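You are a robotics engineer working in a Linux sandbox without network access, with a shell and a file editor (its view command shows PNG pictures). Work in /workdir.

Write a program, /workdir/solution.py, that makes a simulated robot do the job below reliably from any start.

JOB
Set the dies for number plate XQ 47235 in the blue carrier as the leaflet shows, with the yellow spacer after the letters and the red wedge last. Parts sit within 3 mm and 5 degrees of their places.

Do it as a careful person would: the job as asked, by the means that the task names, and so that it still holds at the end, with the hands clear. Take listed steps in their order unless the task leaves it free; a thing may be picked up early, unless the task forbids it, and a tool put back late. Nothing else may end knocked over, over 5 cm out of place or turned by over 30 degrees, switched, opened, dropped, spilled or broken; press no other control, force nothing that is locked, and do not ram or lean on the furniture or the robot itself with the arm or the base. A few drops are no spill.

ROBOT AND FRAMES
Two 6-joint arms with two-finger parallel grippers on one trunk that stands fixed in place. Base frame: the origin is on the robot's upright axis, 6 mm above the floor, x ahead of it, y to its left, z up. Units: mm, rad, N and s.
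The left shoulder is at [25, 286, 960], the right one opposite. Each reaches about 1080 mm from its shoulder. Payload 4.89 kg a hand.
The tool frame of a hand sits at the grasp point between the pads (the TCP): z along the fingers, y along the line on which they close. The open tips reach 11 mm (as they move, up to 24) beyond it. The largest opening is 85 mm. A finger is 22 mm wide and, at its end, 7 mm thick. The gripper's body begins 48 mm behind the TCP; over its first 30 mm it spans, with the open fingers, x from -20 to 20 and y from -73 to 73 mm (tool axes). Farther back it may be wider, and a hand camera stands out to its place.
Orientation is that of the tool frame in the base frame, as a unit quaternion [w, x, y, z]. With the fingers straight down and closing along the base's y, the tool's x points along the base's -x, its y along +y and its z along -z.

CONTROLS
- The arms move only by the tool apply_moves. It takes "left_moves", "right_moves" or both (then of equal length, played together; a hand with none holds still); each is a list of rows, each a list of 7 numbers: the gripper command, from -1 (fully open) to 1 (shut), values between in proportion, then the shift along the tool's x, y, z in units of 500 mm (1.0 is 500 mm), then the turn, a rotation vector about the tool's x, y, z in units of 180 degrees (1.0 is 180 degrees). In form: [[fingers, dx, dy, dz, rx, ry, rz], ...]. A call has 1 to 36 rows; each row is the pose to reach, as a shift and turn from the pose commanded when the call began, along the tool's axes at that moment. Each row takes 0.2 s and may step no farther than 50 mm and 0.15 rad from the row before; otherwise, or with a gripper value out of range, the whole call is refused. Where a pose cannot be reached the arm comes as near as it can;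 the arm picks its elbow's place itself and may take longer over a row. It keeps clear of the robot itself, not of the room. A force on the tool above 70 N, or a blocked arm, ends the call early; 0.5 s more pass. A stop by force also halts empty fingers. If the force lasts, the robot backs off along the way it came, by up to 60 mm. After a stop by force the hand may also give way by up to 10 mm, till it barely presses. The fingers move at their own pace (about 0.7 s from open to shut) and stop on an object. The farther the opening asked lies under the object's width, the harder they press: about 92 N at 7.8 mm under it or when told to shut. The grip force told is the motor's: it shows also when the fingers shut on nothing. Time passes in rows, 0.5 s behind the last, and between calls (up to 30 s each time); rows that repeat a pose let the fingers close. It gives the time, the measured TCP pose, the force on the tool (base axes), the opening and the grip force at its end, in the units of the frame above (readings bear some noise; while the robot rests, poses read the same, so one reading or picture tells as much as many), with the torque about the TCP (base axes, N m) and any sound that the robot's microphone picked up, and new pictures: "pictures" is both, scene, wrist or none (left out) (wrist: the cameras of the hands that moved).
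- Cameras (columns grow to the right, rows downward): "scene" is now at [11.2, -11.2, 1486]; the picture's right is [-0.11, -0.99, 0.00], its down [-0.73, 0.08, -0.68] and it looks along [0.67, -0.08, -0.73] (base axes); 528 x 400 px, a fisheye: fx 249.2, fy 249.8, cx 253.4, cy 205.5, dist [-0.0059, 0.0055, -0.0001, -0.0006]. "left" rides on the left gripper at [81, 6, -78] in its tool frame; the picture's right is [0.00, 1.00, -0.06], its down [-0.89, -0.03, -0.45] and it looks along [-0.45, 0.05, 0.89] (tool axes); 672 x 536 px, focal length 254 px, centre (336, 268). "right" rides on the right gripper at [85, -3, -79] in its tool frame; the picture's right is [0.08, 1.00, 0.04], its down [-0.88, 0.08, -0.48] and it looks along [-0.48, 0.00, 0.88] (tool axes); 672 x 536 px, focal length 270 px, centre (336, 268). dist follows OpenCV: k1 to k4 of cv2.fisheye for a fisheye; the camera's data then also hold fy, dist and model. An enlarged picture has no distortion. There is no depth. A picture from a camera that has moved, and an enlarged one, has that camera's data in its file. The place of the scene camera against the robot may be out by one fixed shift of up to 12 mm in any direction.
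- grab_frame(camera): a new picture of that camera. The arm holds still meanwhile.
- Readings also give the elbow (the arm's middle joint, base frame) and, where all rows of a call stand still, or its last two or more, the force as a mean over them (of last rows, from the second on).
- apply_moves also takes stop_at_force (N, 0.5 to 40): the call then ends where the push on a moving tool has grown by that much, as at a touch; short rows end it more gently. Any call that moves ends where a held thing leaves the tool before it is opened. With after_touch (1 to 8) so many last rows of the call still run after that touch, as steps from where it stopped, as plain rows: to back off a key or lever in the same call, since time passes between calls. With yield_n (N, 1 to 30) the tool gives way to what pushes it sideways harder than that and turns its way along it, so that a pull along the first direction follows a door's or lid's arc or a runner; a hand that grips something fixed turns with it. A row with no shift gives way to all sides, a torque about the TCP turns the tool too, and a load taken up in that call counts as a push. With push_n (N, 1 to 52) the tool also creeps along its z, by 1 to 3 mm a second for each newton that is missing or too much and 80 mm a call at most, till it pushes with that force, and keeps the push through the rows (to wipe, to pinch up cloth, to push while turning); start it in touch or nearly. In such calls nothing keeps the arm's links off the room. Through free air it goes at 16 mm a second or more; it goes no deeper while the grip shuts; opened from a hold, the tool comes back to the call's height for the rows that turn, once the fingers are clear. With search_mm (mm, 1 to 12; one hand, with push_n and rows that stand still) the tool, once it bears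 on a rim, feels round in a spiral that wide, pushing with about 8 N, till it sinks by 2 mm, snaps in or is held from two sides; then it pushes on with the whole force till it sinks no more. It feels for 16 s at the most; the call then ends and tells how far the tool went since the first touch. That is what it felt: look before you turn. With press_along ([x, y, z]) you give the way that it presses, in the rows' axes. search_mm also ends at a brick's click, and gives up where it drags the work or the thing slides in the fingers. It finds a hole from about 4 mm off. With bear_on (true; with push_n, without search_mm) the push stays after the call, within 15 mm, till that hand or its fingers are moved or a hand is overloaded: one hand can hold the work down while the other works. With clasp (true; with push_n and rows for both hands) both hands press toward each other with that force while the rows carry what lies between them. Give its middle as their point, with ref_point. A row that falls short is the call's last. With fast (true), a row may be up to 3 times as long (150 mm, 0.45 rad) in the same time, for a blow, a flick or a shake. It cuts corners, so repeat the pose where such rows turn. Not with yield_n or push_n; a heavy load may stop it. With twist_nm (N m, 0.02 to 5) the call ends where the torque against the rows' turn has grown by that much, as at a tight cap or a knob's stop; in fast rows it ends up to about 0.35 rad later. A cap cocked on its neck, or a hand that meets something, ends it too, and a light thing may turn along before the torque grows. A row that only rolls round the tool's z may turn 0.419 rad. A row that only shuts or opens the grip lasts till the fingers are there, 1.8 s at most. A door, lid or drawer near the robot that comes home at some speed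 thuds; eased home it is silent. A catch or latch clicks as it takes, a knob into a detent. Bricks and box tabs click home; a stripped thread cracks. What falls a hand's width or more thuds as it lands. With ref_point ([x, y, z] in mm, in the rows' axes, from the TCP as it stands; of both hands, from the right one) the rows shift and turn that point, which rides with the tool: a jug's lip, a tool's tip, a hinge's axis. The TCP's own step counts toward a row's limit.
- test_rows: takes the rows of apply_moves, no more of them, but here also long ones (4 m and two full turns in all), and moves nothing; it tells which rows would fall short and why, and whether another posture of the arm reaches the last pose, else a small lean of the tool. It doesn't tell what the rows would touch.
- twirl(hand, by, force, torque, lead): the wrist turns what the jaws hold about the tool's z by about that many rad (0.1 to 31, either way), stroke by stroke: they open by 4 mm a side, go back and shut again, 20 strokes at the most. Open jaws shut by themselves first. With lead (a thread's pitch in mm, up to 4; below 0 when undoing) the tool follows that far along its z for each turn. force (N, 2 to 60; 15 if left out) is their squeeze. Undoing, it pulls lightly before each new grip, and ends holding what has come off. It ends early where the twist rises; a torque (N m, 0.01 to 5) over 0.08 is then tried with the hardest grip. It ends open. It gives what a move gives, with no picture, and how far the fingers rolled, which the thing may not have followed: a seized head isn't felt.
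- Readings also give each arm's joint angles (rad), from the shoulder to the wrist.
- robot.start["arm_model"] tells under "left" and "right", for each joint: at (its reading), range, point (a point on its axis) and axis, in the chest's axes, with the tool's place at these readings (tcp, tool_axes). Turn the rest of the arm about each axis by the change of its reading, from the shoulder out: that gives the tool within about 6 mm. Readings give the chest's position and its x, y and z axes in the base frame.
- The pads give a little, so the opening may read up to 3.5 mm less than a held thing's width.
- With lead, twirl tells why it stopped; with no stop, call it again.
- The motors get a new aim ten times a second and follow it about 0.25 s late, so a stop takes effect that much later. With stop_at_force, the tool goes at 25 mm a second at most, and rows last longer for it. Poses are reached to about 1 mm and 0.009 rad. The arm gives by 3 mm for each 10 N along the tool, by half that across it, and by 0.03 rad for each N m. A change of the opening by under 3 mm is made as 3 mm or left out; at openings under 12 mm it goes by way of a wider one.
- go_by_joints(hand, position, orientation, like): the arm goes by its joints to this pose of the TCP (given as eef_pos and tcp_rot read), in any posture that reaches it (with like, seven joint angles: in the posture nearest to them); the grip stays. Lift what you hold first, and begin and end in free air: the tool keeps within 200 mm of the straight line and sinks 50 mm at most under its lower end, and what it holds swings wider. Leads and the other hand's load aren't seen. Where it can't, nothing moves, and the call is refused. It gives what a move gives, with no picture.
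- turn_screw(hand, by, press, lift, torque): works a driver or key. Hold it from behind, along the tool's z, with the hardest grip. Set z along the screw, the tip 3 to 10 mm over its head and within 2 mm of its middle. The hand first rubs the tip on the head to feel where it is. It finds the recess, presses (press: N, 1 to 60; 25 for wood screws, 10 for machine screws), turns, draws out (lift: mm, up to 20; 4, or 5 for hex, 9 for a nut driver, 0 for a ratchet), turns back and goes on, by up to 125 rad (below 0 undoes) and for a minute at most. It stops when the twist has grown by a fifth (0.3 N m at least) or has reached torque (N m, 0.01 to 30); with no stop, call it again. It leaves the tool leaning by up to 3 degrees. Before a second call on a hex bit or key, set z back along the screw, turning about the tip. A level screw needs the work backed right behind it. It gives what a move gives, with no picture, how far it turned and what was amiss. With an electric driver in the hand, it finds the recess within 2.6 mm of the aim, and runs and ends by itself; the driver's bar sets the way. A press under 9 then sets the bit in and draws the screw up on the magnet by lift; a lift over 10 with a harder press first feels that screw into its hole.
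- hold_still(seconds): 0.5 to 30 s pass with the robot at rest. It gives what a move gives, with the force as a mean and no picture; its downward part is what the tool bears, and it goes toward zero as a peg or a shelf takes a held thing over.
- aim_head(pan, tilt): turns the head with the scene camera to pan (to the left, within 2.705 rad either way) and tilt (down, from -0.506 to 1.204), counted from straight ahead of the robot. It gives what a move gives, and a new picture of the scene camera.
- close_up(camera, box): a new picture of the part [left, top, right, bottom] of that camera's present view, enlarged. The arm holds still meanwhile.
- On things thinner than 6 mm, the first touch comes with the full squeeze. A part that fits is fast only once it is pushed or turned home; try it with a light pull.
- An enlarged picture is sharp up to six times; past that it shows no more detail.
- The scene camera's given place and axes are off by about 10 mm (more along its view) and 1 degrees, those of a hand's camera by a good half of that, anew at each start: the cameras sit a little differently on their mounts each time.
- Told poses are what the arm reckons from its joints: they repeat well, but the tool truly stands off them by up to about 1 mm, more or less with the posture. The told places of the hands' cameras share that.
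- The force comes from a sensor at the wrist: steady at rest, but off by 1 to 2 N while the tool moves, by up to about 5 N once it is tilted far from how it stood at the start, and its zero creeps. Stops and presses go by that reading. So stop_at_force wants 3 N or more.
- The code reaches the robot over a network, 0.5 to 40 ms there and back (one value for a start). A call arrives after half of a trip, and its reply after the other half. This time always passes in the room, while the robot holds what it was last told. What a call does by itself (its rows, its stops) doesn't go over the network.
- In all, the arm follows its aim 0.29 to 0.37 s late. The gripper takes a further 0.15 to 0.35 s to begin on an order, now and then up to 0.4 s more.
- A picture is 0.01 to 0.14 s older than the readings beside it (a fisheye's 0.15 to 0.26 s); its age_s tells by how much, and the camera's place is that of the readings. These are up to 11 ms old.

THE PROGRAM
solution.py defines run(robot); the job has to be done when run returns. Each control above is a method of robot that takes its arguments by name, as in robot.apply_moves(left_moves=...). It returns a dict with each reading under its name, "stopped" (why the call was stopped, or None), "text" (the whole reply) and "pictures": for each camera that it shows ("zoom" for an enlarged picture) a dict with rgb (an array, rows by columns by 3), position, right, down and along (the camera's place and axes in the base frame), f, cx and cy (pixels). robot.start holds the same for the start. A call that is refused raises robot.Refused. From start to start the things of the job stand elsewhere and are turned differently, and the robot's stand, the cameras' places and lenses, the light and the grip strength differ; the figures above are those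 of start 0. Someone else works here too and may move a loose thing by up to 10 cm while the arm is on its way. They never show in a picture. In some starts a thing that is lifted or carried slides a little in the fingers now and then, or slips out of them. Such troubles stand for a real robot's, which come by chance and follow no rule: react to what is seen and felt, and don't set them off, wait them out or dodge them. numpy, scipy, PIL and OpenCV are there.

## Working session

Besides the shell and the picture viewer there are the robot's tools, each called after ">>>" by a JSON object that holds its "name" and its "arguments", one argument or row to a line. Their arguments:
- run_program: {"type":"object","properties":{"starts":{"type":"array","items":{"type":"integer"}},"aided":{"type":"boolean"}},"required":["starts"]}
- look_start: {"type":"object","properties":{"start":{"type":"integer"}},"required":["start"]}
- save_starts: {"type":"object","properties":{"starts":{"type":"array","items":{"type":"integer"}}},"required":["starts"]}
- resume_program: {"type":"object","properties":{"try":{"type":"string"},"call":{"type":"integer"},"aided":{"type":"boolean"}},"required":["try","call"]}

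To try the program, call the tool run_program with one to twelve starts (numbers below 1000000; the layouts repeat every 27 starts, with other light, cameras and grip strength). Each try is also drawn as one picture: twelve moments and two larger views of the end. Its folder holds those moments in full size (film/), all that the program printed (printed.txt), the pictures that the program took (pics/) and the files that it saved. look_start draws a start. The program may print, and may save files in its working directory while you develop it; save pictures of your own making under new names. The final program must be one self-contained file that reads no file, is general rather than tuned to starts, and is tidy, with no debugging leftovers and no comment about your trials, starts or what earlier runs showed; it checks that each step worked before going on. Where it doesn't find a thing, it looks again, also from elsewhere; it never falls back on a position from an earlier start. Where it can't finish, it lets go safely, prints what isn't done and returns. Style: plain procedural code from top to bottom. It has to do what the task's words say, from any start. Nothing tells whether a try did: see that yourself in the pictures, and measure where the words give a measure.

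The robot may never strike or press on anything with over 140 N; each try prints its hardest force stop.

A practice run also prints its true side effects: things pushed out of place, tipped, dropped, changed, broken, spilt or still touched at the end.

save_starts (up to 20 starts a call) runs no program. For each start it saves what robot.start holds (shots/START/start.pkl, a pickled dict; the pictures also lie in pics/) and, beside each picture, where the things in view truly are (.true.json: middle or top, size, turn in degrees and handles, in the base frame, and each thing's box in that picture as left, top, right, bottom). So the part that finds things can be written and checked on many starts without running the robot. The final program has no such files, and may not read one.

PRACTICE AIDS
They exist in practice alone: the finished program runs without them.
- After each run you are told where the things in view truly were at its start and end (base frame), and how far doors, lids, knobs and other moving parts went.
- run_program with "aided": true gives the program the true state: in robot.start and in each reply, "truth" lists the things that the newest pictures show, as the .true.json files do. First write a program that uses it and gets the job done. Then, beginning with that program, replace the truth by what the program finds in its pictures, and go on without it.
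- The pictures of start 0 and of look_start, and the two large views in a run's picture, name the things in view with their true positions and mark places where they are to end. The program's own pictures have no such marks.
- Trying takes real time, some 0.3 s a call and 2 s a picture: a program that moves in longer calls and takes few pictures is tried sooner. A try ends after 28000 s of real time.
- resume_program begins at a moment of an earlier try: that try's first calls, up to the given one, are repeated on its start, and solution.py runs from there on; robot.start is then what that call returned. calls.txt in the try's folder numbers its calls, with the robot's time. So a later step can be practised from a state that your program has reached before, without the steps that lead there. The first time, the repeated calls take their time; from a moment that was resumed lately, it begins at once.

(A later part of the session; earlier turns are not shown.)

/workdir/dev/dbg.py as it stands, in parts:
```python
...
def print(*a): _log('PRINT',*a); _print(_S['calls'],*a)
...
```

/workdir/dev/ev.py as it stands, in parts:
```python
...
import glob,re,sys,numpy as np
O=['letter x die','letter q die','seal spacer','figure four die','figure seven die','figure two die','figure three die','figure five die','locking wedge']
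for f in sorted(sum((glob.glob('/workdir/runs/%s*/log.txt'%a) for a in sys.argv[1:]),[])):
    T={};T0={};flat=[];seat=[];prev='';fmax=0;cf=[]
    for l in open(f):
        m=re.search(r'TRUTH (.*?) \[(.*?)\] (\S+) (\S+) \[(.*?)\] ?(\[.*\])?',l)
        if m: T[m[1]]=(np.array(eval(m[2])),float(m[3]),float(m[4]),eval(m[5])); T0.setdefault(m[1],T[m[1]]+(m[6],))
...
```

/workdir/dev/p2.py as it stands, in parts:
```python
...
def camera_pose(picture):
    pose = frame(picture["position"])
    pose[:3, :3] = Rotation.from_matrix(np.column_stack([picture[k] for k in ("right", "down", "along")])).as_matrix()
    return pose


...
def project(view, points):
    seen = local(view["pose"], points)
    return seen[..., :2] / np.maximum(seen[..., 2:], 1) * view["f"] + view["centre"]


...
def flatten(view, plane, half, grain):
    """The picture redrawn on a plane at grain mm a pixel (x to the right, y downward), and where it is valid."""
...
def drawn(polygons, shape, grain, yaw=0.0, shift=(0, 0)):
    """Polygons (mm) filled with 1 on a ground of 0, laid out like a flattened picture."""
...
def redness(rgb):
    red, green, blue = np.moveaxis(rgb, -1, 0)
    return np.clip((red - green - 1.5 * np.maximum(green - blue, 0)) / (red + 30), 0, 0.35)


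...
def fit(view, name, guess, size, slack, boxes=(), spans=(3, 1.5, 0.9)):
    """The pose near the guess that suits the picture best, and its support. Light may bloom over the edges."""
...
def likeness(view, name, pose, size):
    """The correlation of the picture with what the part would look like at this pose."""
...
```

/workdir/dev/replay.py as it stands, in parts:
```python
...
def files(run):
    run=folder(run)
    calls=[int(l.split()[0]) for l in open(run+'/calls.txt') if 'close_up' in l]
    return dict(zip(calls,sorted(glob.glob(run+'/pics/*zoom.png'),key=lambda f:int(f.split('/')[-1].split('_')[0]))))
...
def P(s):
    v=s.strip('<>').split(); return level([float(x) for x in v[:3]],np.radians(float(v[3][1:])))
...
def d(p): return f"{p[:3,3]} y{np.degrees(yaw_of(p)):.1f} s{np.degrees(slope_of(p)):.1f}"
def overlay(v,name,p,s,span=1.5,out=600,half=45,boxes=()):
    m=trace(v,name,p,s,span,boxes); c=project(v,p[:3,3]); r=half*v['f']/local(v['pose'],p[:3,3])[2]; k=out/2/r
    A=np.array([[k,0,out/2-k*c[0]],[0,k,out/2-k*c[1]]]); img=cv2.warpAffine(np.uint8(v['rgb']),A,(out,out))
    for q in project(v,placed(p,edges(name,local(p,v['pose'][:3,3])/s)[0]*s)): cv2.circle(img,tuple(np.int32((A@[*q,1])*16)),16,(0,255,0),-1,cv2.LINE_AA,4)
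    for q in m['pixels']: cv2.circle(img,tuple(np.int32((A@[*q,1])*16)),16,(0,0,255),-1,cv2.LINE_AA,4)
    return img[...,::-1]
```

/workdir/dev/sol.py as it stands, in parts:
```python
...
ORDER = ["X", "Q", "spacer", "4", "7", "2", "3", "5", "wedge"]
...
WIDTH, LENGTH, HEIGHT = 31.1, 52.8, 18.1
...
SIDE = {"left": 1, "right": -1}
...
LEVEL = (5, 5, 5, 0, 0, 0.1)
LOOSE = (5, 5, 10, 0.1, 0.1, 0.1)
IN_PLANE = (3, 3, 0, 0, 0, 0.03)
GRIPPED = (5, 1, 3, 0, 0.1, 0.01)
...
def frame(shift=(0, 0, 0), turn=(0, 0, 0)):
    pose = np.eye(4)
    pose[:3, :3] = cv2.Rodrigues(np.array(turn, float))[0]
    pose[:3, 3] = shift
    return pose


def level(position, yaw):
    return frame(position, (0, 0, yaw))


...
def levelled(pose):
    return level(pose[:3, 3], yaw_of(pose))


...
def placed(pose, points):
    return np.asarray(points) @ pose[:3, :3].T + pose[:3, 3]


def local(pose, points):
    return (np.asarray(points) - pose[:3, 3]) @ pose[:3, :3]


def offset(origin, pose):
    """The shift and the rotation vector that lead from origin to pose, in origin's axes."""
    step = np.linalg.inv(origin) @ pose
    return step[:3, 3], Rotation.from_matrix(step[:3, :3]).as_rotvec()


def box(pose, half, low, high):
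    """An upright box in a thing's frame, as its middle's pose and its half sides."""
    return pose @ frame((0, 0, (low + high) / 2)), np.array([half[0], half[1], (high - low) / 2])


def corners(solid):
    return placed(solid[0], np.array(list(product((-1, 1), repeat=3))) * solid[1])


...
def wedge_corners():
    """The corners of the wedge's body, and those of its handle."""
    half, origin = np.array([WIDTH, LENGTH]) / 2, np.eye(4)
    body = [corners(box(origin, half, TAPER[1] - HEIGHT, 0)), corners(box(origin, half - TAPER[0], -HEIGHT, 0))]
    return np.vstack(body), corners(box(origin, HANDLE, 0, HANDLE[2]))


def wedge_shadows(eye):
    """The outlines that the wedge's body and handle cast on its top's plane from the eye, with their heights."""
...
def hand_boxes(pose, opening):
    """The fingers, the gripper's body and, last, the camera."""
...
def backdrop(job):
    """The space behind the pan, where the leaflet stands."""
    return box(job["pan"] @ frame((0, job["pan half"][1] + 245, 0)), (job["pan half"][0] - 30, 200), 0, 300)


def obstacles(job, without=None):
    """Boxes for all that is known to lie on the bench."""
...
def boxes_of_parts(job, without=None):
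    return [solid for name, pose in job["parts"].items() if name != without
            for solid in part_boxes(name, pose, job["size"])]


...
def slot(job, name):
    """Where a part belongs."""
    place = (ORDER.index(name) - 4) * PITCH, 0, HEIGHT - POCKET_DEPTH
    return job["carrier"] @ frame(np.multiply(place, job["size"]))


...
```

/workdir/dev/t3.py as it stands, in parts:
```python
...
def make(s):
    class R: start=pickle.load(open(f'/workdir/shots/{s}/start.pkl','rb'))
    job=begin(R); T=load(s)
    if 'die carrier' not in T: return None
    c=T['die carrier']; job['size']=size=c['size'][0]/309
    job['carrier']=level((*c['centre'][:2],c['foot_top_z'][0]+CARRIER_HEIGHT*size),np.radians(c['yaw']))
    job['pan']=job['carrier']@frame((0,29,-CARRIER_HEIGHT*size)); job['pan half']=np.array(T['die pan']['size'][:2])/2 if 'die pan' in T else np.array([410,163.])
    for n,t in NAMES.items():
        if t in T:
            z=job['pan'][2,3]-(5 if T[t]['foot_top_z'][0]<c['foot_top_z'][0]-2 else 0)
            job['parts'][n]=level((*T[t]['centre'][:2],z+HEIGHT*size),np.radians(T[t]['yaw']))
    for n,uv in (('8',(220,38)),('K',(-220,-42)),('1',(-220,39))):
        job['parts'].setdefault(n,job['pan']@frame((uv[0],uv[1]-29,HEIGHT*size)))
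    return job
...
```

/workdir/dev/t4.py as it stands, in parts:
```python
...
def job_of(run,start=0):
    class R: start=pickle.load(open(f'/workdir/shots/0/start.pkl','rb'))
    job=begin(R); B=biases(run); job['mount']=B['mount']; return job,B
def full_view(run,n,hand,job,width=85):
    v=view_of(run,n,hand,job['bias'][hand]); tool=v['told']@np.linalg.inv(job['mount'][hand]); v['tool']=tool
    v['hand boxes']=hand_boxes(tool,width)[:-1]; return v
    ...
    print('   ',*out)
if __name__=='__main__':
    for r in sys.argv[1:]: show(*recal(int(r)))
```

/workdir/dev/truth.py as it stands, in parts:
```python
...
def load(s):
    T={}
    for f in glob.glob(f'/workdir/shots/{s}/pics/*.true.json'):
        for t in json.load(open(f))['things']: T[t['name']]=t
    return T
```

```bash
cd /workdir && cat > dev/t9.py <<'E'
# replay of the flatness checks (cross views) of runs
from t4 import *
TN={'X':'letter x die','Q':'letter q die','4':'figure four die','7':'figure seven die','2':'figure two die','3':'figure three die','5':'figure five die','spacer':'seal spacer','wedge':'locking wedge'}
def checks(prefix):
    for f in sorted(glob.glob('/workdir/runs/%s*/log.txt'%prefix)):
        run=f.split('/')[-2].replace('start',''); T={}; cur=None
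        for l in open(f):
            m=re.search(r'TRUTH (.*?) \[(.*?)\] (\S+) (\S+) \[(.*?)\]',l)
            if m: T[m[1]]=(np.array(eval(m[2])),float(m[3]),float(m[4]),eval(m[5]))
            m=re.search(r'check_flat  (\w+) (\w+)',l)
            if m: cur=m[1],m[2]
            m=re.search(r'best_fit -> \((<.*?>) ([\d.]+)\) \w+ view#(\d+) moved \[(.*)\]',l)
            if m and cur: yield run,cur[0],cur[1],int(m[3]),P(m[1]),T.get(TN[cur[1]]),T.get('die carrier'); cur=None
def scene(run,hand,name,n,got):
    job,B=job_of(run); job['size'],job['carrier']=B['size'],B['carrier']; job['bias']={h:B[h] for h in SIDE}
    job['pan']=job['carrier']@frame((0,30,-20)); job['pan half']=np.array([392.,160])
    for k in ORDER[:ORDER.index(name)+1]: job['parts'][k]=slot(job,k)@frame((-1.2*(k!=name),0,0))
    return job,full_view(run,n,hand,job,61),job['parts'][name]
E
cat > /tmp/b.py <<'E'
from t9 import *
ims=[]
for run,hand,name,n,got,t,c in checks('024'):
    if (run,n) not in (('024_30',148),('024_30',167),('024_34',125),('024_32',226),('024_34',255),('024_34',292),('024_17',243),('024_17',361)): continue
    job,v,p=scene(run,hand,name,n,got); bx=v['hand boxes']+obstacles(job,name)
    q,sh=fit(v,name,p,job['size'],LOOSE,bx); print(run,n,name,offset(p,q)[0],np.degrees(offset(p,q)[1]),sh,t,c[3],local(p,v['pose'][:3,3]))
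    ims.append(overlay(v,name,q,job['size'],0.9,out=480,half=34,boxes=bx))
cv2.imwrite('/tmp/m.png',np.vstack([np.hstack(ims[:4]),np.hstack(ims[4:])]))
E
PYTHONPATH=$PYTHONPATH:dev python3 /tmp/b.py
```

```text
024_17 243 wedge [-1.61 -1.93  4.12] [-0.59 -0.94 -0.18] 0.7970297029702971 (array([ 798., -152.,  774.]), -94.0, 1.0, (756.0, 793.0)) (741.0, 761.0) [ -9.82 -70.25 154.03]
024_17 361 wedge [-1.31 -1.42  4.13] [-4.34  0.08 -0.26] 0.6732673267326733 (array([ 798., -152.,  773.]), 86.0, 1.0, (755.0, 792.0)) (741.0, 761.0) [  1.46 -56.8  149.8 ]
024_30 148 4 [-0.69  0.86 -0.32] [ 5.06 -0.63  0.07] 0.8929889298892989 (array([860., 190., 763.]), -83.0, 1.0, (752.0, 775.0)) (737.0, 757.0) [ -6.45 -53.42 162.27]
024_30 167 4 [-1.13  1.51 -0.64] [ 3.37 -0.53 -0.03] 0.9077490774907749 (array([860., 192., 761.]), -83.0, 0.0, (751.0, 772.0)) (737.0, 757.0) [ -5.64 -53.9  162.47]
024_32 226 wedge [-1.19 -0.72  0.94] [-7.25  1.4   0.38] 0.7378640776699029 (array([ 815., -117.,  770.]), -86.0, 1.0, (753.0, 787.0)) (740.0, 760.0) [ -3.43 -60.02 149.38]
024_34 125 4 [-1.44  0.8  -0.04] [ 3.59 -0.8  -0.07] 0.9520295202952029 (array([763., 134., 772.]), -85.0, 0.0, (761.0, 783.0)) (747.0, 768.0) [ -1.65 -53.34 157.84]
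024_34 255 wedge [-0.66 -0.48 -0.2 ] [-5.29  0.33  0.03] 0.8564356435643564 (array([777., -31., 779.]), 95.0, 0.0, (761.0, 797.0)) (747.0, 768.0) [ -7.96 -62.1  155.39]
024_34 292 wedge [-0.57 -0.59  0.22] [-6.22  0.14  0.06] 0.8195121951219512 (array([777., -31., 779.]), 95.0, 0.0, (761.0, 797.0)) (747.0, 768.0) [ -8.45 -62.28 154.95]
```

View /tmp/m.png

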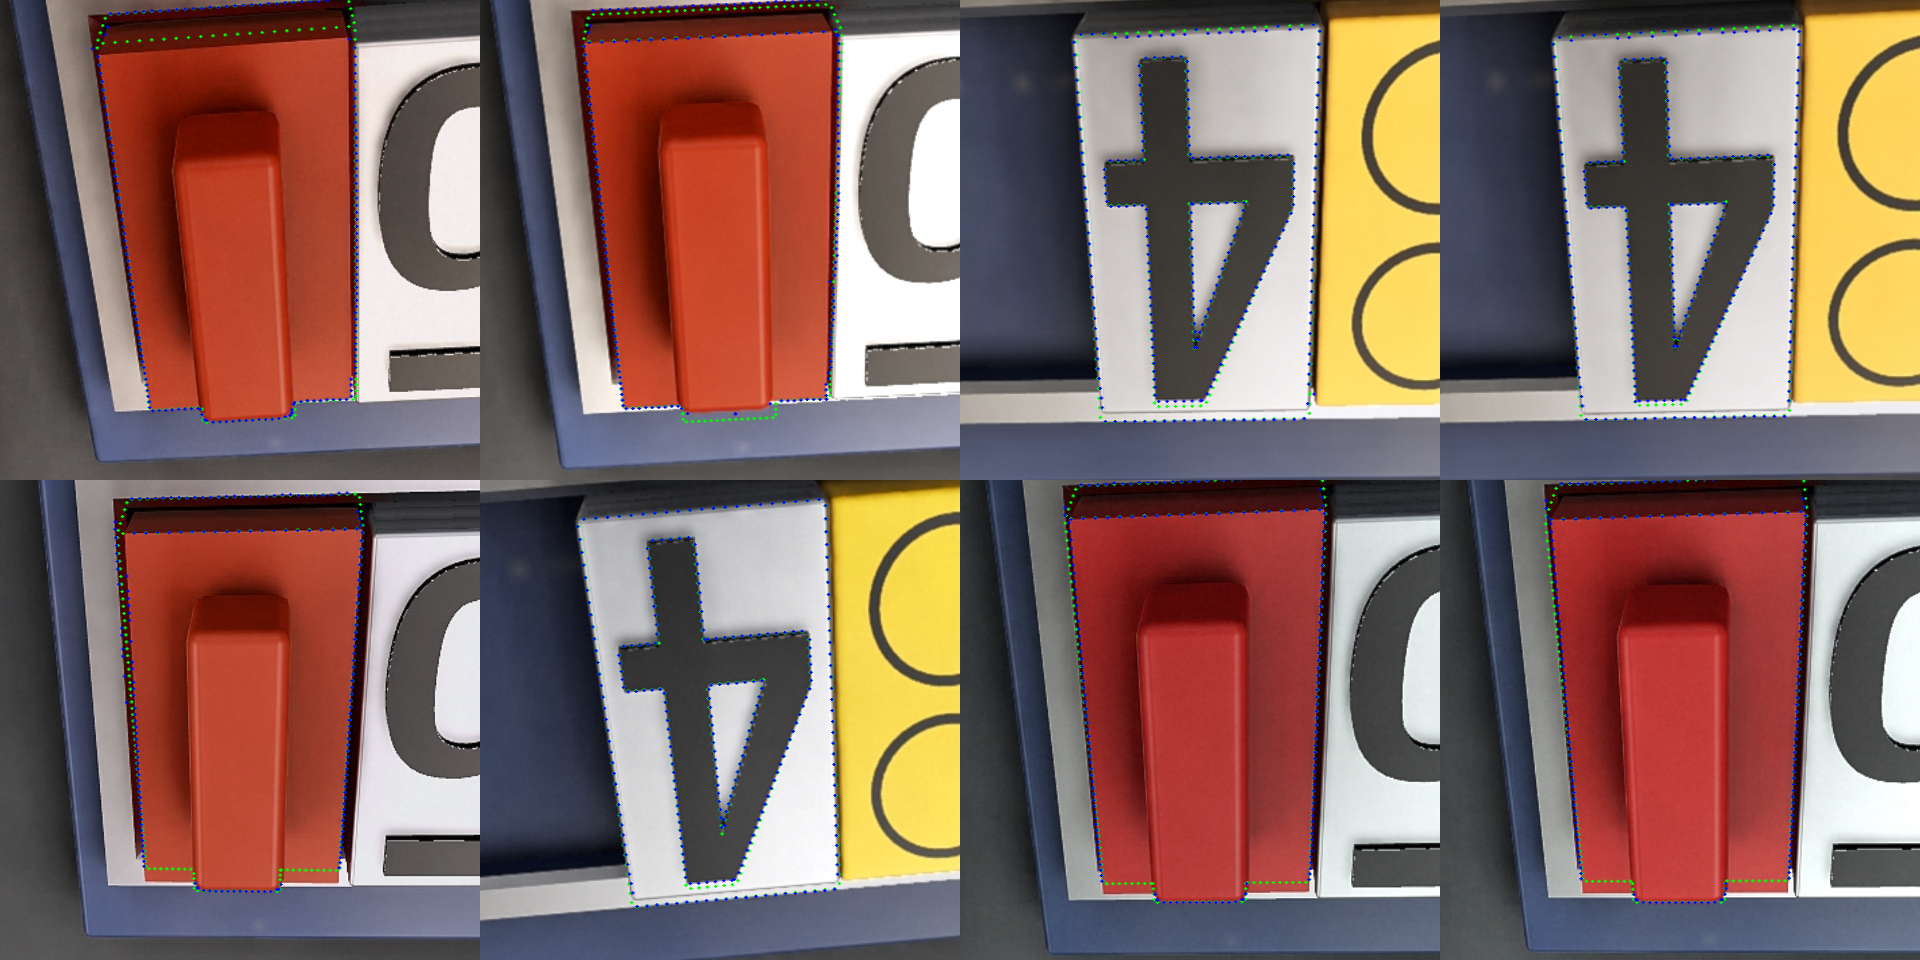

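```bash
cd /workdir && awk '$1>=206 && $1<=362' runs/024_start17/log.txt | grep -v 'seated .* [XQ472] ' | grep -v find_parts | cut -c1-190 | head -190
```

```text
206     TRUTH figure five die [727.0, -207.0, 798.0] -106.0 0 [787.0, 809.0] 
206 insert  5 {right w55 m6.5 tilt-0.0 tcp[ 0.   0.  10.4]}
207     TRUTH figure five die [803.0, -89.0, 798.0] -94.0 0 [786.0, 809.0] 
208   best_fit -> (<802.4 -87.9 804.6 y-94.4 s0.3> 0.94) 5 view#208 moved [ 0.7 -0.5 -0.5]
208  measure_held  5 {right w55 m6.5 tilt-0.0 tcp[-0.7  0.5 10.9]} -> (view#208 <802.4 -87.9 804.6 y-94.4 s0.3>) {right w55 m6.5 tilt-0.0 tcp[-0.7  0.5 10.9]}
208  fit -> (<807.4 -21.6 761.6 y-94.2 s0.0> 0.98) carrier view#208 moved [ 0.4 -0.2  0. ]
209     TRUTH figure five die [801.0, -123.0, 798.0] -94.0 0 [787.0, 809.0] 
210      TRUTH figure five die [801.0, -123.0, 768.0] -94.0 0 [757.0, 779.0] 
210  feel  right <800.5 -121.2 785.8 y-94.3 s180.0> -> 0.19 at <800.5 -121.2 786.0 y-94.5 s179.7> F[-1.5, 1.3, 0.1] w55.2/70 
211      TRUTH figure five die [801.0, -120.0, 768.0] -94.0 0 [757.0, 779.0] 
211  feel  right <800.8 -117.7 785.8 y-94.3 s180.0> -> 0.52 at <800.7 -118.2 785.9 y-94.5 s179.7> F[-0.9, 1.2, 0.0] w55.2/70 
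212      TRUTH figure five die [801.0, -119.0, 765.0] -94.0 0 [755.0, 776.0] 
212  feel  right <800.8 -117.7 775.8 y-94.3 s180.0> -> 7.69 at <800.7 -117.6 783.5 y-94.3 s179.9> F[-1.1, 1.2, 0.5] w55.2/70 stopped in row 10 (right hand): the force on the tool changed by 
213  set_fingers  right 63.33 -> None at <800.7 -117.6 783.5 y-94.3 s179.9> F[-1.4, 1.1, 0.3] w63.2/0 
214  check_flat  right 5
216   best_fit -> (<801.4 -118.9 772.7 y-94.3 s0.9> 0.99) 5 view#216 moved [-1.   1.2 -0.7]
216 = -> True 
216 inspect  right (X Q spacer 4 7 2 3 5)
218  fit -> (<807.7 -21.4 761.6 y-94.2 s0.0> 1.00) carrier view#218 moved [0.2 0.1 0. ]
218  seated  view#218 spacer -> True [-0.2  0.1  0. ]
218  seated  view#218 3 -> True [-1.6 -0.2  0. ]
218  seated  view#218 5 -> True [-0.9  0.5  0. ]
218 search_part  wedge ([837.1 -25.1 740.7])
224 plan  wedge -> ({left w55 m6.5 tilt-15.0 tcp[ 5.9  0.  12.5]} None) 
224 examine  wedge {left w55 m6.5 tilt-15.0 tcp[ 5.9  0.  12.5]}
227  best_fit -> (<916.7 56.8 759.0 y120.4 s0.5> 0.98) wedge view#227 moved [ 2.  -6.3 -5.5]
227  best_fit -> (<916.8 56.7 759.0 y120.4 s0.0> 0.98) wedge view#227 moved [-0.1 -0.   0. ]
227 = -> False 
227 plan  wedge -> ({left w55 m6.5 tilt-15.0 tcp[ 5.9  0.  12.5]} None) 
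227 examine  wedge {left w55 m6.5 tilt-15.0 tcp[ 5.9  0.  12.5]}
229  best_fit -> (<916.6 56.9 758.8 y120.4 s0.2> 0.99) wedge view#229 moved [ 0.3  0.1 -0.2]
229  best_fit -> (<916.6 56.9 758.8 y120.4 s0.0> 0.99) wedge view#229 moved [-0. -0. -0.]
229 = -> True 
229 pick  wedge {left w55 m6.5 tilt-15.0 tcp[ 5.9  0.  12.5]}
231  feel  left <913.6 62.0 771.3 y-59.6 s165.0> -> 0.62 at <913.1 61.9 771.0 y-59.7 s164.9> F[-0.1, -0.7, 1.0] w68.4/0 
232  set_fingers  left 45.33 -> None at <913.1 62.0 771.5 y-59.7 s164.9> F[0.0, -0.7, 1.7] w55.2/67 
233     TRUTH locking wedge [915.0, 56.0, 770.0] -60.0 0 [752.0, 788.0] 
234     TRUTH locking wedge [915.0, 57.0, 805.0] -60.0 0 [787.0, 823.0] 
234 insert  wedge {left w55 m6.5 tilt-15.0 tcp[ 5.9  0.  12.5]}
235     TRUTH locking wedge [800.0, -121.0, 805.0] -94.0 1 [787.0, 823.0] 
236   best_fit -> (<800.0 -120.6 805.4 y85.7 s0.9> 0.88) wedge view#236 moved [-0.2  0.2  0.5]
236  measure_held  wedge {left w55 m6.5 tilt-15.8 tcp[ 6.3 -0.2 12. ]} -> (view#236 <800.0 -120.6 805.4 y85.7 s0.9>) {left w55 m6.5 tilt-15.8 tcp[ 6.3 -0.2 12. ]}
236  fit -> (<808.3 -21.9 761.6 y-94.2 s0.0> 0.99) carrier view#236 moved [0.5 0.6 0. ]
237     TRUTH locking wedge [798.0, -152.0, 805.0] -94.0 1 [786.0, 823.0] 
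238      TRUTH locking wedge [798.0, -152.0, 774.0] -94.0 1 [756.0, 793.0] 
238  feel  left <799.3 -145.8 786.9 y-94.1 s164.2> -> 0.30 at <799.2 -146.0 787.1 y-94.1 s164.1> F[-0.2, -1.2, 0.1] w55.2/68 
239  feel  left <799.3 -145.8 776.9 y-94.1 s164.2> -> 8.92 at <799.1 -146.2 785.8 y-94.1 s164.0> F[-0.9, -0.4, 3.1] w55.2/67 stopped in row 10 (left hand): the force on the tool changed by a
240  set_fingers  left 63.33 -> None at <799.1 -146.2 785.7 y-94.1 s164.0> F[0.0, -0.8, 0.9] w64.0/0 
241  check_flat  left wedge
243   best_fit -> (<796.8 -151.3 777.6 y85.6 s1.1> 0.97) wedge view#243 moved [1.6 1.9 4.1]
243 PRINT Trying again: wedge does not lie flat in its slot.
243 recover  wedge
243 search_part  wedge ([ 798.6 -153.   773.4])
252  find_tumbled_wedge -> <799.0 -152.7 769.1 y83.9 s10.7> 
252 plan  wedge -> ({right w55 m6.5 tilt10.0 tcp[-12.3   0.   14.1]} <757.1 -213.7 759.7 y-94.2 s0.0>) 
252 examine  wedge {right w55 m6.5 tilt10.0 tcp[-12.3   0.   14.1]}
254  best_fit -> (<797.6 -152.1 772.9 y85.9 s1.3> 0.92) wedge view#254 moved [-0.2  1.8  3.6]
254  best_fit -> (<797.7 -152.3 773.2 y85.6 s0.0> 0.92) wedge view#254 moved [-0.1 -0.   0.3]
254 = -> False 
254 plan  wedge -> ({right w55 m6.5 tilt-0.0 tcp[ 0.   0.  10.4]} None) 
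254 examine  wedge {right w55 m6.5 tilt-0.0 tcp[ 0.   0.  10.4]}
256  best_fit -> (<797.6 -151.8 772.0 y85.8 s1.6> 0.89) wedge view#256 moved [ 0.5  0.1 -1.2]
256  best_fit -> (<797.6 -151.8 772.3 y85.7 s0.0> 0.89) wedge view#256 moved [-0.   0.   0.2]
256 = -> True 
256 pick  wedge {right w55 m6.5 tilt-0.0 tcp[ 0.   0.  10.4]}
258  feel  right <797.6 -151.8 782.6 y-94.3 s180.0> -> 0.50 at <797.7 -151.3 782.7 y-94.1 s180.0> F[-0.5, 0.2, 0.7] w68.4/0 
259  set_fingers  right 45.33 -> None at <797.8 -151.4 783.0 y-94.6 s180.0> F[1.6, 0.0, 0.8] w55.6/69 
260     TRUTH locking wedge [798.0, -152.0, 785.0] -94.0 1 [767.0, 803.0] 
261     TRUTH locking wedge [798.0, -152.0, 806.0] -94.0 1 [788.0, 824.0] 
261 insert  wedge {right w55 m6.5 tilt-0.0 tcp[ 0.   0.  10.4]}
262     TRUTH locking wedge [801.0, -121.0, 806.0] -94.0 1 [788.0, 824.0] 
263   best_fit -> (<800.2 -120.1 804.8 y86.0 s2.3> 0.83) wedge view#263 moved [-0.   0.5 -0.6]
263  measure_held  wedge {right w55 m6.5 tilt2.3 tcp[-0.4 -0.5 11. ]} -> (view#263 <800.2 -120.1 804.8 y86.0 s2.3>) {right w55 m6.5 tilt2.3 tcp[-0.4 -0.5 11. ]}
263  fit -> (<807.3 -21.4 761.6 y-94.3 s0.0> 0.98) carrier view#263 moved [-0.  -0.4  0. ]
264     TRUTH locking wedge [799.0, -152.0, 806.0] -94.0 1 [788.0, 825.0] 
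265      TRUTH locking wedge [798.0, -153.0, 776.0] -94.0 1 [758.0, 794.0] 
265  feel  right <798.1 -152.0 785.9 y-94.4 s177.7> -> 0.47 at <798.3 -152.4 785.8 y-94.5 s177.7> F[-1.0, 0.0, 0.6] w55.6/68 
266      TRUTH locking wedge [798.0, -153.0, 774.0] -94.0 1 [755.0, 792.0] 
266  feel  right <798.1 -152.0 775.9 y-94.4 s177.7> -> 7.76 at <798.1 -152.2 783.7 y-94.5 s177.8> F[-0.2, 0.5, 2.4] w55.6/68 stopped in row 10 (right hand): the force on the tool changed by 
267  set_fingers  right 63.33 -> None at <798.1 -152.2 783.7 y-94.5 s177.8> F[-0.5, 0.8, 1.1] w64.0/0 
268  check_flat  right wedge
270   best_fit -> (<798.9 -152.4 773.5 y85.9 s1.7> 0.90) wedge view#270 moved [ 0.2 -1.4  0. ]
270 = -> True 
270 inspect  right (X Q spacer 4 7 2 3 5 wedge)
272  fit -> (<807.8 -21.4 761.6 y-94.2 s0.0> 1.00) carrier view#272 moved [-0.   0.1  0. ]
272  seated  view#272 spacer -> True [-0.1  0.2  0. ]
272  seated  view#272 3 -> True [-1.6 -0.1  0. ]
272  seated  view#272 5 -> True [-0.9  0.6  0. ]
272  seated  view#272 wedge -> False 
272  search_part  wedge ([ 798.1 -152.4  773.4])
280   find_tumbled_wedge -> <798.0 -152.3 771.9 y-95.0 s4.6> 
280 plan  wedge -> ({right w55 m6.5 tilt-8.0 tcp[ 3.   0.  11.7]} None) 
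280 examine  wedge {right w55 m6.5 tilt-8.0 tcp[ 3.   0.  11.7]}
282  best_fit -> (<798.7 -153.2 772.8 y-94.2 s1.6> 0.89) wedge view#282 moved [0.9 0.8 0.9]
282  best_fit -> (<798.7 -153.3 772.9 y-94.0 s0.0> 0.89) wedge view#282 moved [ 0.1 -0.   0.1]
282 = -> False 
282 plan  wedge -> ({right w55 m6.5 tilt-0.0 tcp[ 0.   0.  10.4]} None) 
282 examine  wedge {right w55 m6.5 tilt-0.0 tcp[ 0.   0.  10.4]}
284  best_fit -> (<798.7 -153.3 772.8 y-94.2 s1.6> 0.87) wedge view#284 moved [-0.   0.  -0.1]
284  best_fit -> (<798.6 -153.5 772.9 y-94.0 s0.0> 0.87) wedge view#284 moved [ 0.2 -0.   0.1]
284 = -> True 
284 pick  wedge {right w55 m6.5 tilt-0.0 tcp[ 0.   0.  10.4]}
286  feel  right <798.6 -153.5 783.3 y86.0 s180.0> -> 0.30 at <798.8 -153.7 783.4 y86.2 s179.6> F[-0.5, 1.1, 0.8] w69.2/0 
287  set_fingers  right 45.33 -> None at <798.3 -153.8 783.7 y86.2 s179.6> F[-2.4, 1.2, 2.9] w55.2/70 
288     TRUTH locking wedge [798.0, -153.0, 772.0] -95.0 0 [755.0, 790.0] 
288    play short <798.6 -153.5 795.3 y86.0 s180.0> at <798.2 -153.8 795.2 y86.2 s179.6> F[-1.0, 0.3, 0.7] w45.2/0 stopped in row 3 (right hand): the held thing left the tool; the commanded 
288 PRINT Trying again: the right hand did not get through: stopped in row 3 (right hand): the held thing left the tool; the commanded pose is now the measured one.
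288 recover  wedge
289  set_fingers  right 63.33 -> None at <798.3 -153.8 795.1 y86.2 s179.6> F[-0.6, 0.3, 1.0] w63.2/0 
290 search_part  wedge ([ 798.6 -153.5  772.9])
298  find_tumbled_wedge -> <798.1 -152.3 770.8 y85.0 s6.6> 
298 plan  wedge -> ({right w55 m6.5 tilt-0.0 tcp[ 0.  0. 15.]} <757.1 -213.7 759.7 y-94.2 s0.0>) 
298 examine  wedge {right w55 m6.5 tilt-0.0 tcp[ 0.  0. 15.]}
300  best_fit -> (<798.2 -153.3 772.1 y85.3 s0.3> 0.84) wedge view#300 moved [-1.1 -0.1  1.3]
300  best_fit -> (<798.3 -153.3 772.1 y85.2 s0.0> 0.84) wedge view#300 moved [-0. -0. -0.]
300 PRINT Trying again: wedge is not where it was.
300 recover  wedge
300 search_part  wedge ([ 798.1 -152.3  770.8])
308  find_tumbled_wedge -> <798.0 -152.0 770.9 y84.7 s8.6> 
308 plan  wedge -> ({right w55 m6.5 tilt8.0 tcp[-3.   0.  11.7]} None) 
308 examine  wedge {right w55 m6.5 tilt8.0 tcp[-3.   0.  11.7]}
310  best_fit -> (<797.3 -152.9 771.9 y85.6 s2.9> 0.91) wedge view#310 moved [-1.1  0.6  0.7]
310  best_fit -> (<797.3 -152.4 772.0 y85.3 s0.0> 0.89) wedge view#310 moved [0.4 0.  0.1]
310 = -> False 
310 plan  wedge -> ({right w55 m6.5 tilt-8.0 tcp[ 3.   0.  11.7]} None) 
310 examine  wedge {right w55 m6.5 tilt-8.0 tcp[ 3.   0.  11.7]}
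312  best_fit -> (<797.2 -152.3 771.6 y85.3 s0.1> 0.80) wedge view#312 moved [ 0.1  0.1 -0.3]
312  best_fit -> (<797.2 -152.3 771.6 y85.3 s0.0> 0.80) wedge view#312 moved [ 0. -0. -0.]
312 PRINT Trying again: wedge is not where it was.
312 recover  wedge
312 search_part  wedge ([ 797.3 -152.4  772. ])
320  find_tumbled_wedge -> <798.0 -152.3 771.0 y-95.6 s7.5> 
320 plan  wedge -> ({right w55 m6.5 tilt-10.0 tcp[ 4.2  0.  14.1]} <757.1 -213.7 759.7 y-94.2 s0.0>) 
320 examine  wedge {right w55 m6.5 tilt-10.0 tcp[ 4.2  0.  14.1]}
322  best_fit -> (<798.4 -153.1 772.4 y-94.8 s0.3> 0.88) wedge view#322 moved [0.9 0.4 1.3]
322  best_fit -> (<798.4 -153.1 772.5 y-94.8 s0.0> 0.89) wedge view#322 moved [0. 0. 0.]
322 = -> False 
322 plan  wedge -> ({right w55 m6.5 tilt8.0 tcp[-3.   0.  11.7]} None) 
322 examine  wedge {right w55 m6.5 tilt8.0 tcp[-3.   0.  11.7]}
324  best_fit -> (<798.0 -153.6 771.8 y-94.7 s0.2> 0.83) wedge view#324 moved [ 0.6 -0.3 -0.7]
324  best_fit -> (<798.0 -153.7 771.8 y-94.8 s0.0> 0.83) wedge view#324 moved [ 0.  0. -0.]
324 PRINT Trying again: wedge is not where it was.
324 recover  wedge
324 search_part  wedge ([ 798.4 -153.1  772.5])
332  find_tumbled_wedge -> <798.3 -153.3 770.0 y-95.1 s8.9> 
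332 plan  wedge -> ({right w55 m6.5 tilt10.0 tcp[-12.3   0.   14.1]} <757.1 -213.7 759.7 y-94.2 s0.0>) 
332 examine  wedge {right w55 m6.5 tilt10.0 tcp[-12.3   0.   14.1]}
334  best_fit -> (<798.6 -152.9 772.6 y-94.8 s0.4> 0.82) wedge view#334 moved [-0.7  0.   2.6]
334  best_fit -> (<798.6 -153.0 772.6 y-94.8 s0.0> 0.82) wedge view#334 moved [ 0.1  0.  -0. ]
334 PRINT Trying again: wedge is not where it was.
334 recover  wedge
334 search_part  wedge ([ 798.3 -153.3  770. ])
342  find_tumbled_wedge -> <797.9 -152.1 770.5 y84.6 s7.5> 
342 plan  wedge -> ({right w55 m6.5 tilt-10.0 tcp[-4.2  0.  14.1]} <757.1 -213.7 759.7 y-94.2 s0.0>) 
342 examine  wedge {right w55 m6.5 tilt-10.0 tcp[-4.2  0.  14.1]}
344  best_fit -> (<798.1 -153.1 772.2 y85.3 s0.4> 0.88) wedge view#344 moved [-1.2 -0.2  1.6]
344  best_fit -> (<798.2 -153.1 772.2 y85.3 s0.0> 0.88) wedge view#344 moved [-0. -0.  0.]
344 = -> False 
344 plan  wedge -> ({right w55 m6.5 tilt-8.0 tcp[-3.   0.  11.7]} None) 
344 examine  wedge {right w55 m6.5 tilt-8.0 tcp[-3.   0.  11.7]}
346  best_fit -> (<798.3 -153.4 771.6 y85.2 s0.5> 0.91) wedge view#346 moved [-0.3 -0.1 -0.6]
346  best_fit -> (<798.3 -153.4 771.6 y85.2 s0.0> 0.90) wedge view#346 moved [ 0. -0. -0.]
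346 = -> True 
346 pick  wedge {right w55 m6.5 tilt-8.0 tcp[-3.   0.  11.7]}
348  feel  right <798.0 -156.3 783.3 y85.2 s172.0> -> 0.54 at <798.3 -155.9 783.2 y85.1 s172.1> F[-1.4, 0.5, 1.0] w69.2/0 
349  set_fingers  right 45.33 -> None at <797.5 -156.0 783.5 y85.1 s172.1> F[-3.1, 1.0, 1.9] w55.2/70 
350     TRUTH locking wedge [799.0, -154.0, 784.0] -95.0 0 [766.0, 802.0] 
351     TRUTH locking wedge [798.0, -154.0, 806.0] -95.0 0 [788.0, 824.0] 
351 insert  wedge {right w55 m6.5 tilt-8.0 tcp[-3.   0.  11.7]}
352     TRUTH locking wedge [799.0, -125.0, 804.0] 62.0 0 [786.0, 822.0] 
353     TRUTH locking wedge [800.0, -120.0, 803.0] 86.0 1 [785.0, 821.0] 
354   best_fit -> (<799.7 -119.7 802.4 y-94.1 s0.3> 0.85) wedge view#354 moved [-0.6 -0.6 -3.1]
354  measure_held  wedge {right w55 m6.5 tilt-7.7 tcp[-2.3  0.6 14.9]} -> (view#354 <799.7 -119.7 802.4 y-94.1 s0.3>) {right w55 m6.5 tilt-7.7 tcp[-2.3  0.6 14.9]}
354  fit -> (<807.2 -21.4 761.6 y-94.2 s0.0> 0.99) carrier view#354 moved [ 0.  -0.6  0. ]
355     TRUTH locking wedge [798.0, -152.0, 806.0] 86.0 1 [788.0, 824.0] 
356      TRUTH locking wedge [798.0, -152.0, 776.0] 86.0 1 [758.0, 794.0] 
356  feel  right <798.4 -149.2 789.8 y-94.2 s172.3> -> 0.38 at <798.1 -149.4 789.7 y-94.2 s172.4> F[-1.0, 1.4, 0.5] w55.2/70 
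357      TRUTH locking wedge [798.0, -152.0, 773.0] 86.0 1 [755.0, 792.0] 
357  feel  right <798.4 -149.2 779.8 y-94.2 s172.3> -> 7.41 at <798.2 -149.4 787.2 y-94.2 s172.4> F[-0.8, 1.1, 1.8] w55.2/70 stopped in row 10 (right hand): the force on the tool changed by 
358  set_fingers  right 63.33 -> None at <798.2 -149.4 787.2 y-94.2 s172.4> F[-1.1, 1.2, 1.1] w64.0/0 
359  check_flat  right wedge
361   best_fit -> (<797.0 -151.6 778.0 y-94.8 s5.8> 0.94) wedge view#361 moved [-0.7 -0.7  4.6]
361 PRINT Trying again: wedge does not lie flat in its slot.
361 recover  wedge
361 search_part  wedge ([ 797.6 -152.4  773.4])
```

```bash
cd /workdir && cat runs/024_start17/pics/006_zoom.json | head -c 700; echo; cat > dev/t10.py <<'E'
# data set of all views in which the wedge shows, with its true pose
from t4 import *
import os
def collect():
    out=[]
    for f in sorted(glob.glob('/workdir/runs/0*/log.txt')):
        run=f.split('/')[-2].replace('start','')
        if int(run[:3]) not in (18,20,24) or run=='020_15': continue
        job,B=job_of(run); F=files(run); hist=[]; held=[]
        for l in open(f):
            m=re.search(r'^ *(\d+) +TRUTH locking wedge \[(.*?)\] (\S+) (\S+) \[(.*?)\]',l)
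            if m: hist.append((int(m[1]),np.array(eval(m[2])),float(m[3]),float(m[4])))
        for n in F:
            h=[x for x in hist if x[0]<=n]
            if n<30 or not h or h[-1][3]>1: continue
            _,c,yaw,tilt=h[-1]; s=B['size']; p=level(c+(0,0,1.05*s-1.2),np.radians(yaw))
            j=json.load(open(F[n][:-4]+'.json')); told=camera_pose(j)
            hand=j.get('camera') or j.get('of')
            v={'pose':told,'f':j['f'],'centre':np.array([j['cx'],j['cy']])}
            px=project(v,corners(box(p,(16,27),-18,16)))
            if px.min()<0 or px[:,0].max()>672 or px[:,1].max()>536: continue
            l=local(B['carrier'],c); dist=np.linalg.norm(local(told,c))
            kind='held' if l[2]>25 else ('row' if l[2]>5 else 'pan')+('near' if dist<215 else 'far')
            out.append((run,n,kind,p,hand))
    return out
if __name__=='__main__':
    D=collect(); pickle.dump(D,open('/tmp/wedge.pkl','wb'))
    import collections; print(collections.Counter(x[2] for x in D),D[0])
E
cd dev && python3 t10.py
```

```text
{"position": [713.3, -6.3, 1149.2], "right": [0.1311, 0.9904, -0.0425], "down": [0.8708, -0.0945, 0.4826], "along": [0.474, -0.1002, -0.8748], "f": 631.0, "cx": 316.6, "cy": 451.4, "age_s": 0.038}
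Counter({'panfar': 144, 'rowfar': 92, 'rownear': 75, 'pannear': 37, 'held': 10}) ('018_10', 35, 'panfar', array([[  0.  ,  -1.  ,   0.  , 867.  ],
       [  1.  ,   0.  ,   0.  , 507.  ],
       [  0.  ,   0.  ,   1.  , 764.86],
       [  0.  ,   0.  ,   0.  ,   1.  ]]), None)
```

```bash
cd /workdir/dev && python3 - <<'E'
s=open('t10.py').read()
s=s.replace("hist=[]; held=[]","hist=[]; H={}; last=None")
s=s.replace("        for n in F:","""            m=re.search(r'(examine|insert|inspect|check_flat) .*?(left|right)',l)
            if m: last=m[2]; stage=m[1]
            m=re.search(r'find_parts view#(\\d+) <\\S+ (\\S+)',l)
            if m: H[int(m[1])]=('left' if float(m[2])>0 else 'right','scan')
            m=re.search(r'view#(\\d+)',l)
            if m and last: H.setdefault(int(m[1]),(last,stage))
        for n in H:""")
s=s.replace("hand=j.get('camera') or j.get('of')","hand,stage=H[n]")
s=s.replace("corners(box(p,(16,27),-18,16))","placed(p,np.vstack(wedge_corners()))").replace("v={'pose':told,","v={'pose':told@frame(*np.split(B[hand],2)),")
s=s.replace("+('near' if dist<215 else 'far')","+'-'+(stage if stage!='check_flat' or run<'024' else 'cross')\n            if kind in ('pan-cross','pan-check_flat','pan-insert','pan-inspect') or stage=='examine' and np.linalg.norm(px.mean(0)-(336,268))>130: continue")
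open('t10.py','w').write(s)
E
python3 t10.py; cat > t11.py <<'E'
# evaluate wedge fits on the data set
from t4 import *
import collections
D=pickle.load(open('/tmp/wedge.pkl','rb')); rng=np.random.default_rng(0); R=collections.defaultdict(list); jobs={}
def setup(run,n,kind,p,hand):
    if run not in jobs:
        job,B=job_of(run); job['size'],job['carrier']=B['size'],B['carrier']; job['bias']={h:B[h] for h in SIDE}; jobs[run]=job
    job=jobs[run]; s=job['size']; job['parts']={}
    if kind[:3]=='row': job['parts']={k:slot(job,k)@frame((-1.8,0,0)) for k in ORDER[:-1]}
    v=full_view(run,n,hand,job,65 if kind[-4:]!='scan' else 85)
    bx=hand_boxes(v['tool'],LENGTH*s-2)[:4] if kind=='held' else [] if 'scan' in kind else (sol.screens(job,v,'wedge') if hasattr(sol,'screens') else v['hand boxes']+boxes_of_parts(job))
    return job,v,bx
if __name__=='__main__':
  for run,n,kind,p,hand in D:
    if len(sys.argv)>1 and not any(a in kind for a in sys.argv[1:]): continue
    job,v,bx=setup(run,n,kind,p,hand); s=job['size']
    g=p@frame(rng.normal(0,.7,3),rng.normal(0,.025,3)*((0,1,0) if kind=='held' else 1))
    slack=GRIPPED if kind=='held' else LEVEL if 'scan' in kind else IN_PLANE if 'inspect' in kind else LOOSE
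    if slack[4]==0: g=levelled(g)
    if slack[2]==0: g[2,3]=slot(job,'wedge')[2,3]
    q,sh=fit(v,'wedge',g,s,slack,bx); e=offset(levelled(p),q)
    R[kind].append((*e[0],*np.degrees(e[1]),sh,likeness(v,'wedge',q,s),run,n,q))
  pickle.dump(dict(R),open('/tmp/res.pkl','wb'))
  for k,r in sorted(R.items()):
    a=np.array([x[:8] for x in r]); print('%-15s n=%d dz %.1f+-%.1f'%(k,len(r),np.median(a[:,2]),a[:,2].std()),'rms',np.sqrt((a[:,:6]**2).mean(0)),'max',np.abs(a[:,:6]).max(0),'share',np.percentile(a[:,6],(0,10,50)),'like',np.percentile(a[:,7],(0,10,50)))
E
python3 t11.py
```

```text
Counter({'pan-scan': 95, 'row-scan': 70, 'row-examine': 50, 'pan-examine': 38, 'held': 28, 'row-inspect': 22, 'row-cross': 16, 'row-check_flat': 11}) ('018_10', 35, 'pan-scan', array([[  0.  ,  -1.  ,   0.  , 867.  ],
       [  1.  ,   0.  ,   0.  , 507.  ],
       [  0.  ,   0.  ,   1.  , 764.86],
       [  0.  ,   0.  ,   0.  ,   1.  ]]), 'left')
held            n=28 dz -0.5+-0.8 rms [0.89 0.52 0.94 0.   1.45 0.32] max [1.71 1.42 2.02 0.01 3.77 0.56] share [0.66 0.78 0.8 ] like [0.83 0.84 0.86]
pan-examine     n=38 dz -0.3+-0.7 rms [0.71 0.57 0.78 0.33 0.44 0.34] max [2.31 1.61 2.17 1.72 1.51 0.98] share [0.84 0.9  0.98] like [0.96 0.97 0.98]
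pan-scan        n=95 dz -2.9+-5.9 rms [3.82 2.95 6.4  0.   0.   0.31] max [11.6  11.02 18.26  0.    0.    1.27] share [0.7  0.8  0.99] like [0.69 0.8  0.9 ]
row-check_flat  n=11 dz -0.6+-0.8 rms [1.27 0.72 0.87 3.79 2.29 0.27] max [ 2.6   1.86  1.64 12.55  7.33  0.53] share [0.57 0.74 0.93] like [0.77 0.85 0.88]
row-cross       n=16 dz -0.3+-1.8 rms [0.61 0.79 1.89 2.33 1.52 0.42] max [1.12 1.89 5.16 7.37 5.02 1.34] share [0.75 0.79 0.85] like [0.85 0.88 0.9 ]
row-examine     n=50 dz 0.0+-1.0 rms [0.94 0.62 1.04 2.19 2.58 0.49] max [ 2.61  2.13  3.02 13.53 10.16  2.53] share [0.71 0.82 0.95] like [0.79 0.83 0.88]
row-inspect     n=22 dz 0.7+-0.7 rms [0.97 0.71 1.02 0.   0.   0.51] max [1.73 1.91 2.07 0.   0.   1.25] share [0.85 0.94 0.98] like [0.78 0.8  0.83]
row-scan        n=70 dz -5.2+-3.0 rms [1.9  2.32 6.24 0.   0.   0.33] max [ 6.06  6.36 12.64  0.    0.    0.75] share [0.79 0.8  0.91] like [0.72 0.8  0.82]
```

```bash
cd /workdir/dev && cat > /tmp/b.py <<'E'
from t11 import *
R=pickle.load(open('/tmp/res.pkl','rb')); ims=[]
sel=[]
for k,cnt in (('pan-scan',5),('row-scan',1),('row-inspect',1),('held',1)):
    seen=set()
    for r in sorted(R[k],key=lambda r:r[7]):
        if r[8] not in seen and len(seen)<cnt: seen.add(r[8]); sel.append(r)
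for r in sel:
    x=[x for x in D if x[:2]==r[8:10]][0]; job,v,bx=setup(*x); q=r[10]; s=job['size']; print(x[:3],np.array(r[:8]))
    flat,valid=flatten(v,q,(45,55),.38); eye=local(q,v['pose'][:3,3])
    shape=np.maximum(*[drawn([sh[:,:2]*s],valid.shape,.38) for sh in wedge_shadows(eye/s)])
    a=np.dstack([redness(flat)/.35*255]*3); a[cv2.Canny(np.uint8(shape*255),50,100)>0]=(0,255,0)
    b=np.dstack([np.clip(flat[...,0]-flat[...,1],0,170)*1.5]*3); b[cv2.Canny(np.uint8(shape*255),50,100)>0]=(0,255,0)
    ims.append(np.vstack([flat[...,::-1],a,b]))
cv2.imwrite('/tmp/m.png',np.hstack(ims))
E
PYTHONPATH=$PYTHONPATH:. python3 /tmp/b.py
```

```text
('018_10', 263, 'pan-scan') [-1.4   4.7   5.86  0.    0.   -0.06  0.73  0.69]
('024_36', 172, 'pan-scan') [-1.02 -0.49  1.34  0.    0.   -0.15  0.79  0.77]
('020_4', 37, 'pan-scan') [  0.65  -3.09 -11.96   0.     0.     0.37   1.     0.78]
('024_30', 302, 'pan-scan') [  9.24   3.93 -10.94   0.     0.    -0.19   1.     0.79]
('020_29', 32, 'pan-scan') [-0.92  3.11 -6.52  0.    0.   -0.26  1.    0.8 ]
('024_32', 253, 'row-scan') [ 4.95 -1.82 -8.39  0.    0.    0.3   0.85  0.72]
('024_17', 272, 'row-inspect') [-0.85  0.67 -0.46  0.    0.   -0.07  0.99  0.78]
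('020_17', 312, 'held') [-1.18 -1.42  1.2   0.01 -0.44  0.38  0.66  0.83][ WARN:0@0.344] global loadsave.cpp:1063 imwrite_ Unsupported depth image for selected encoder is fallbacked to CV_8U.
```

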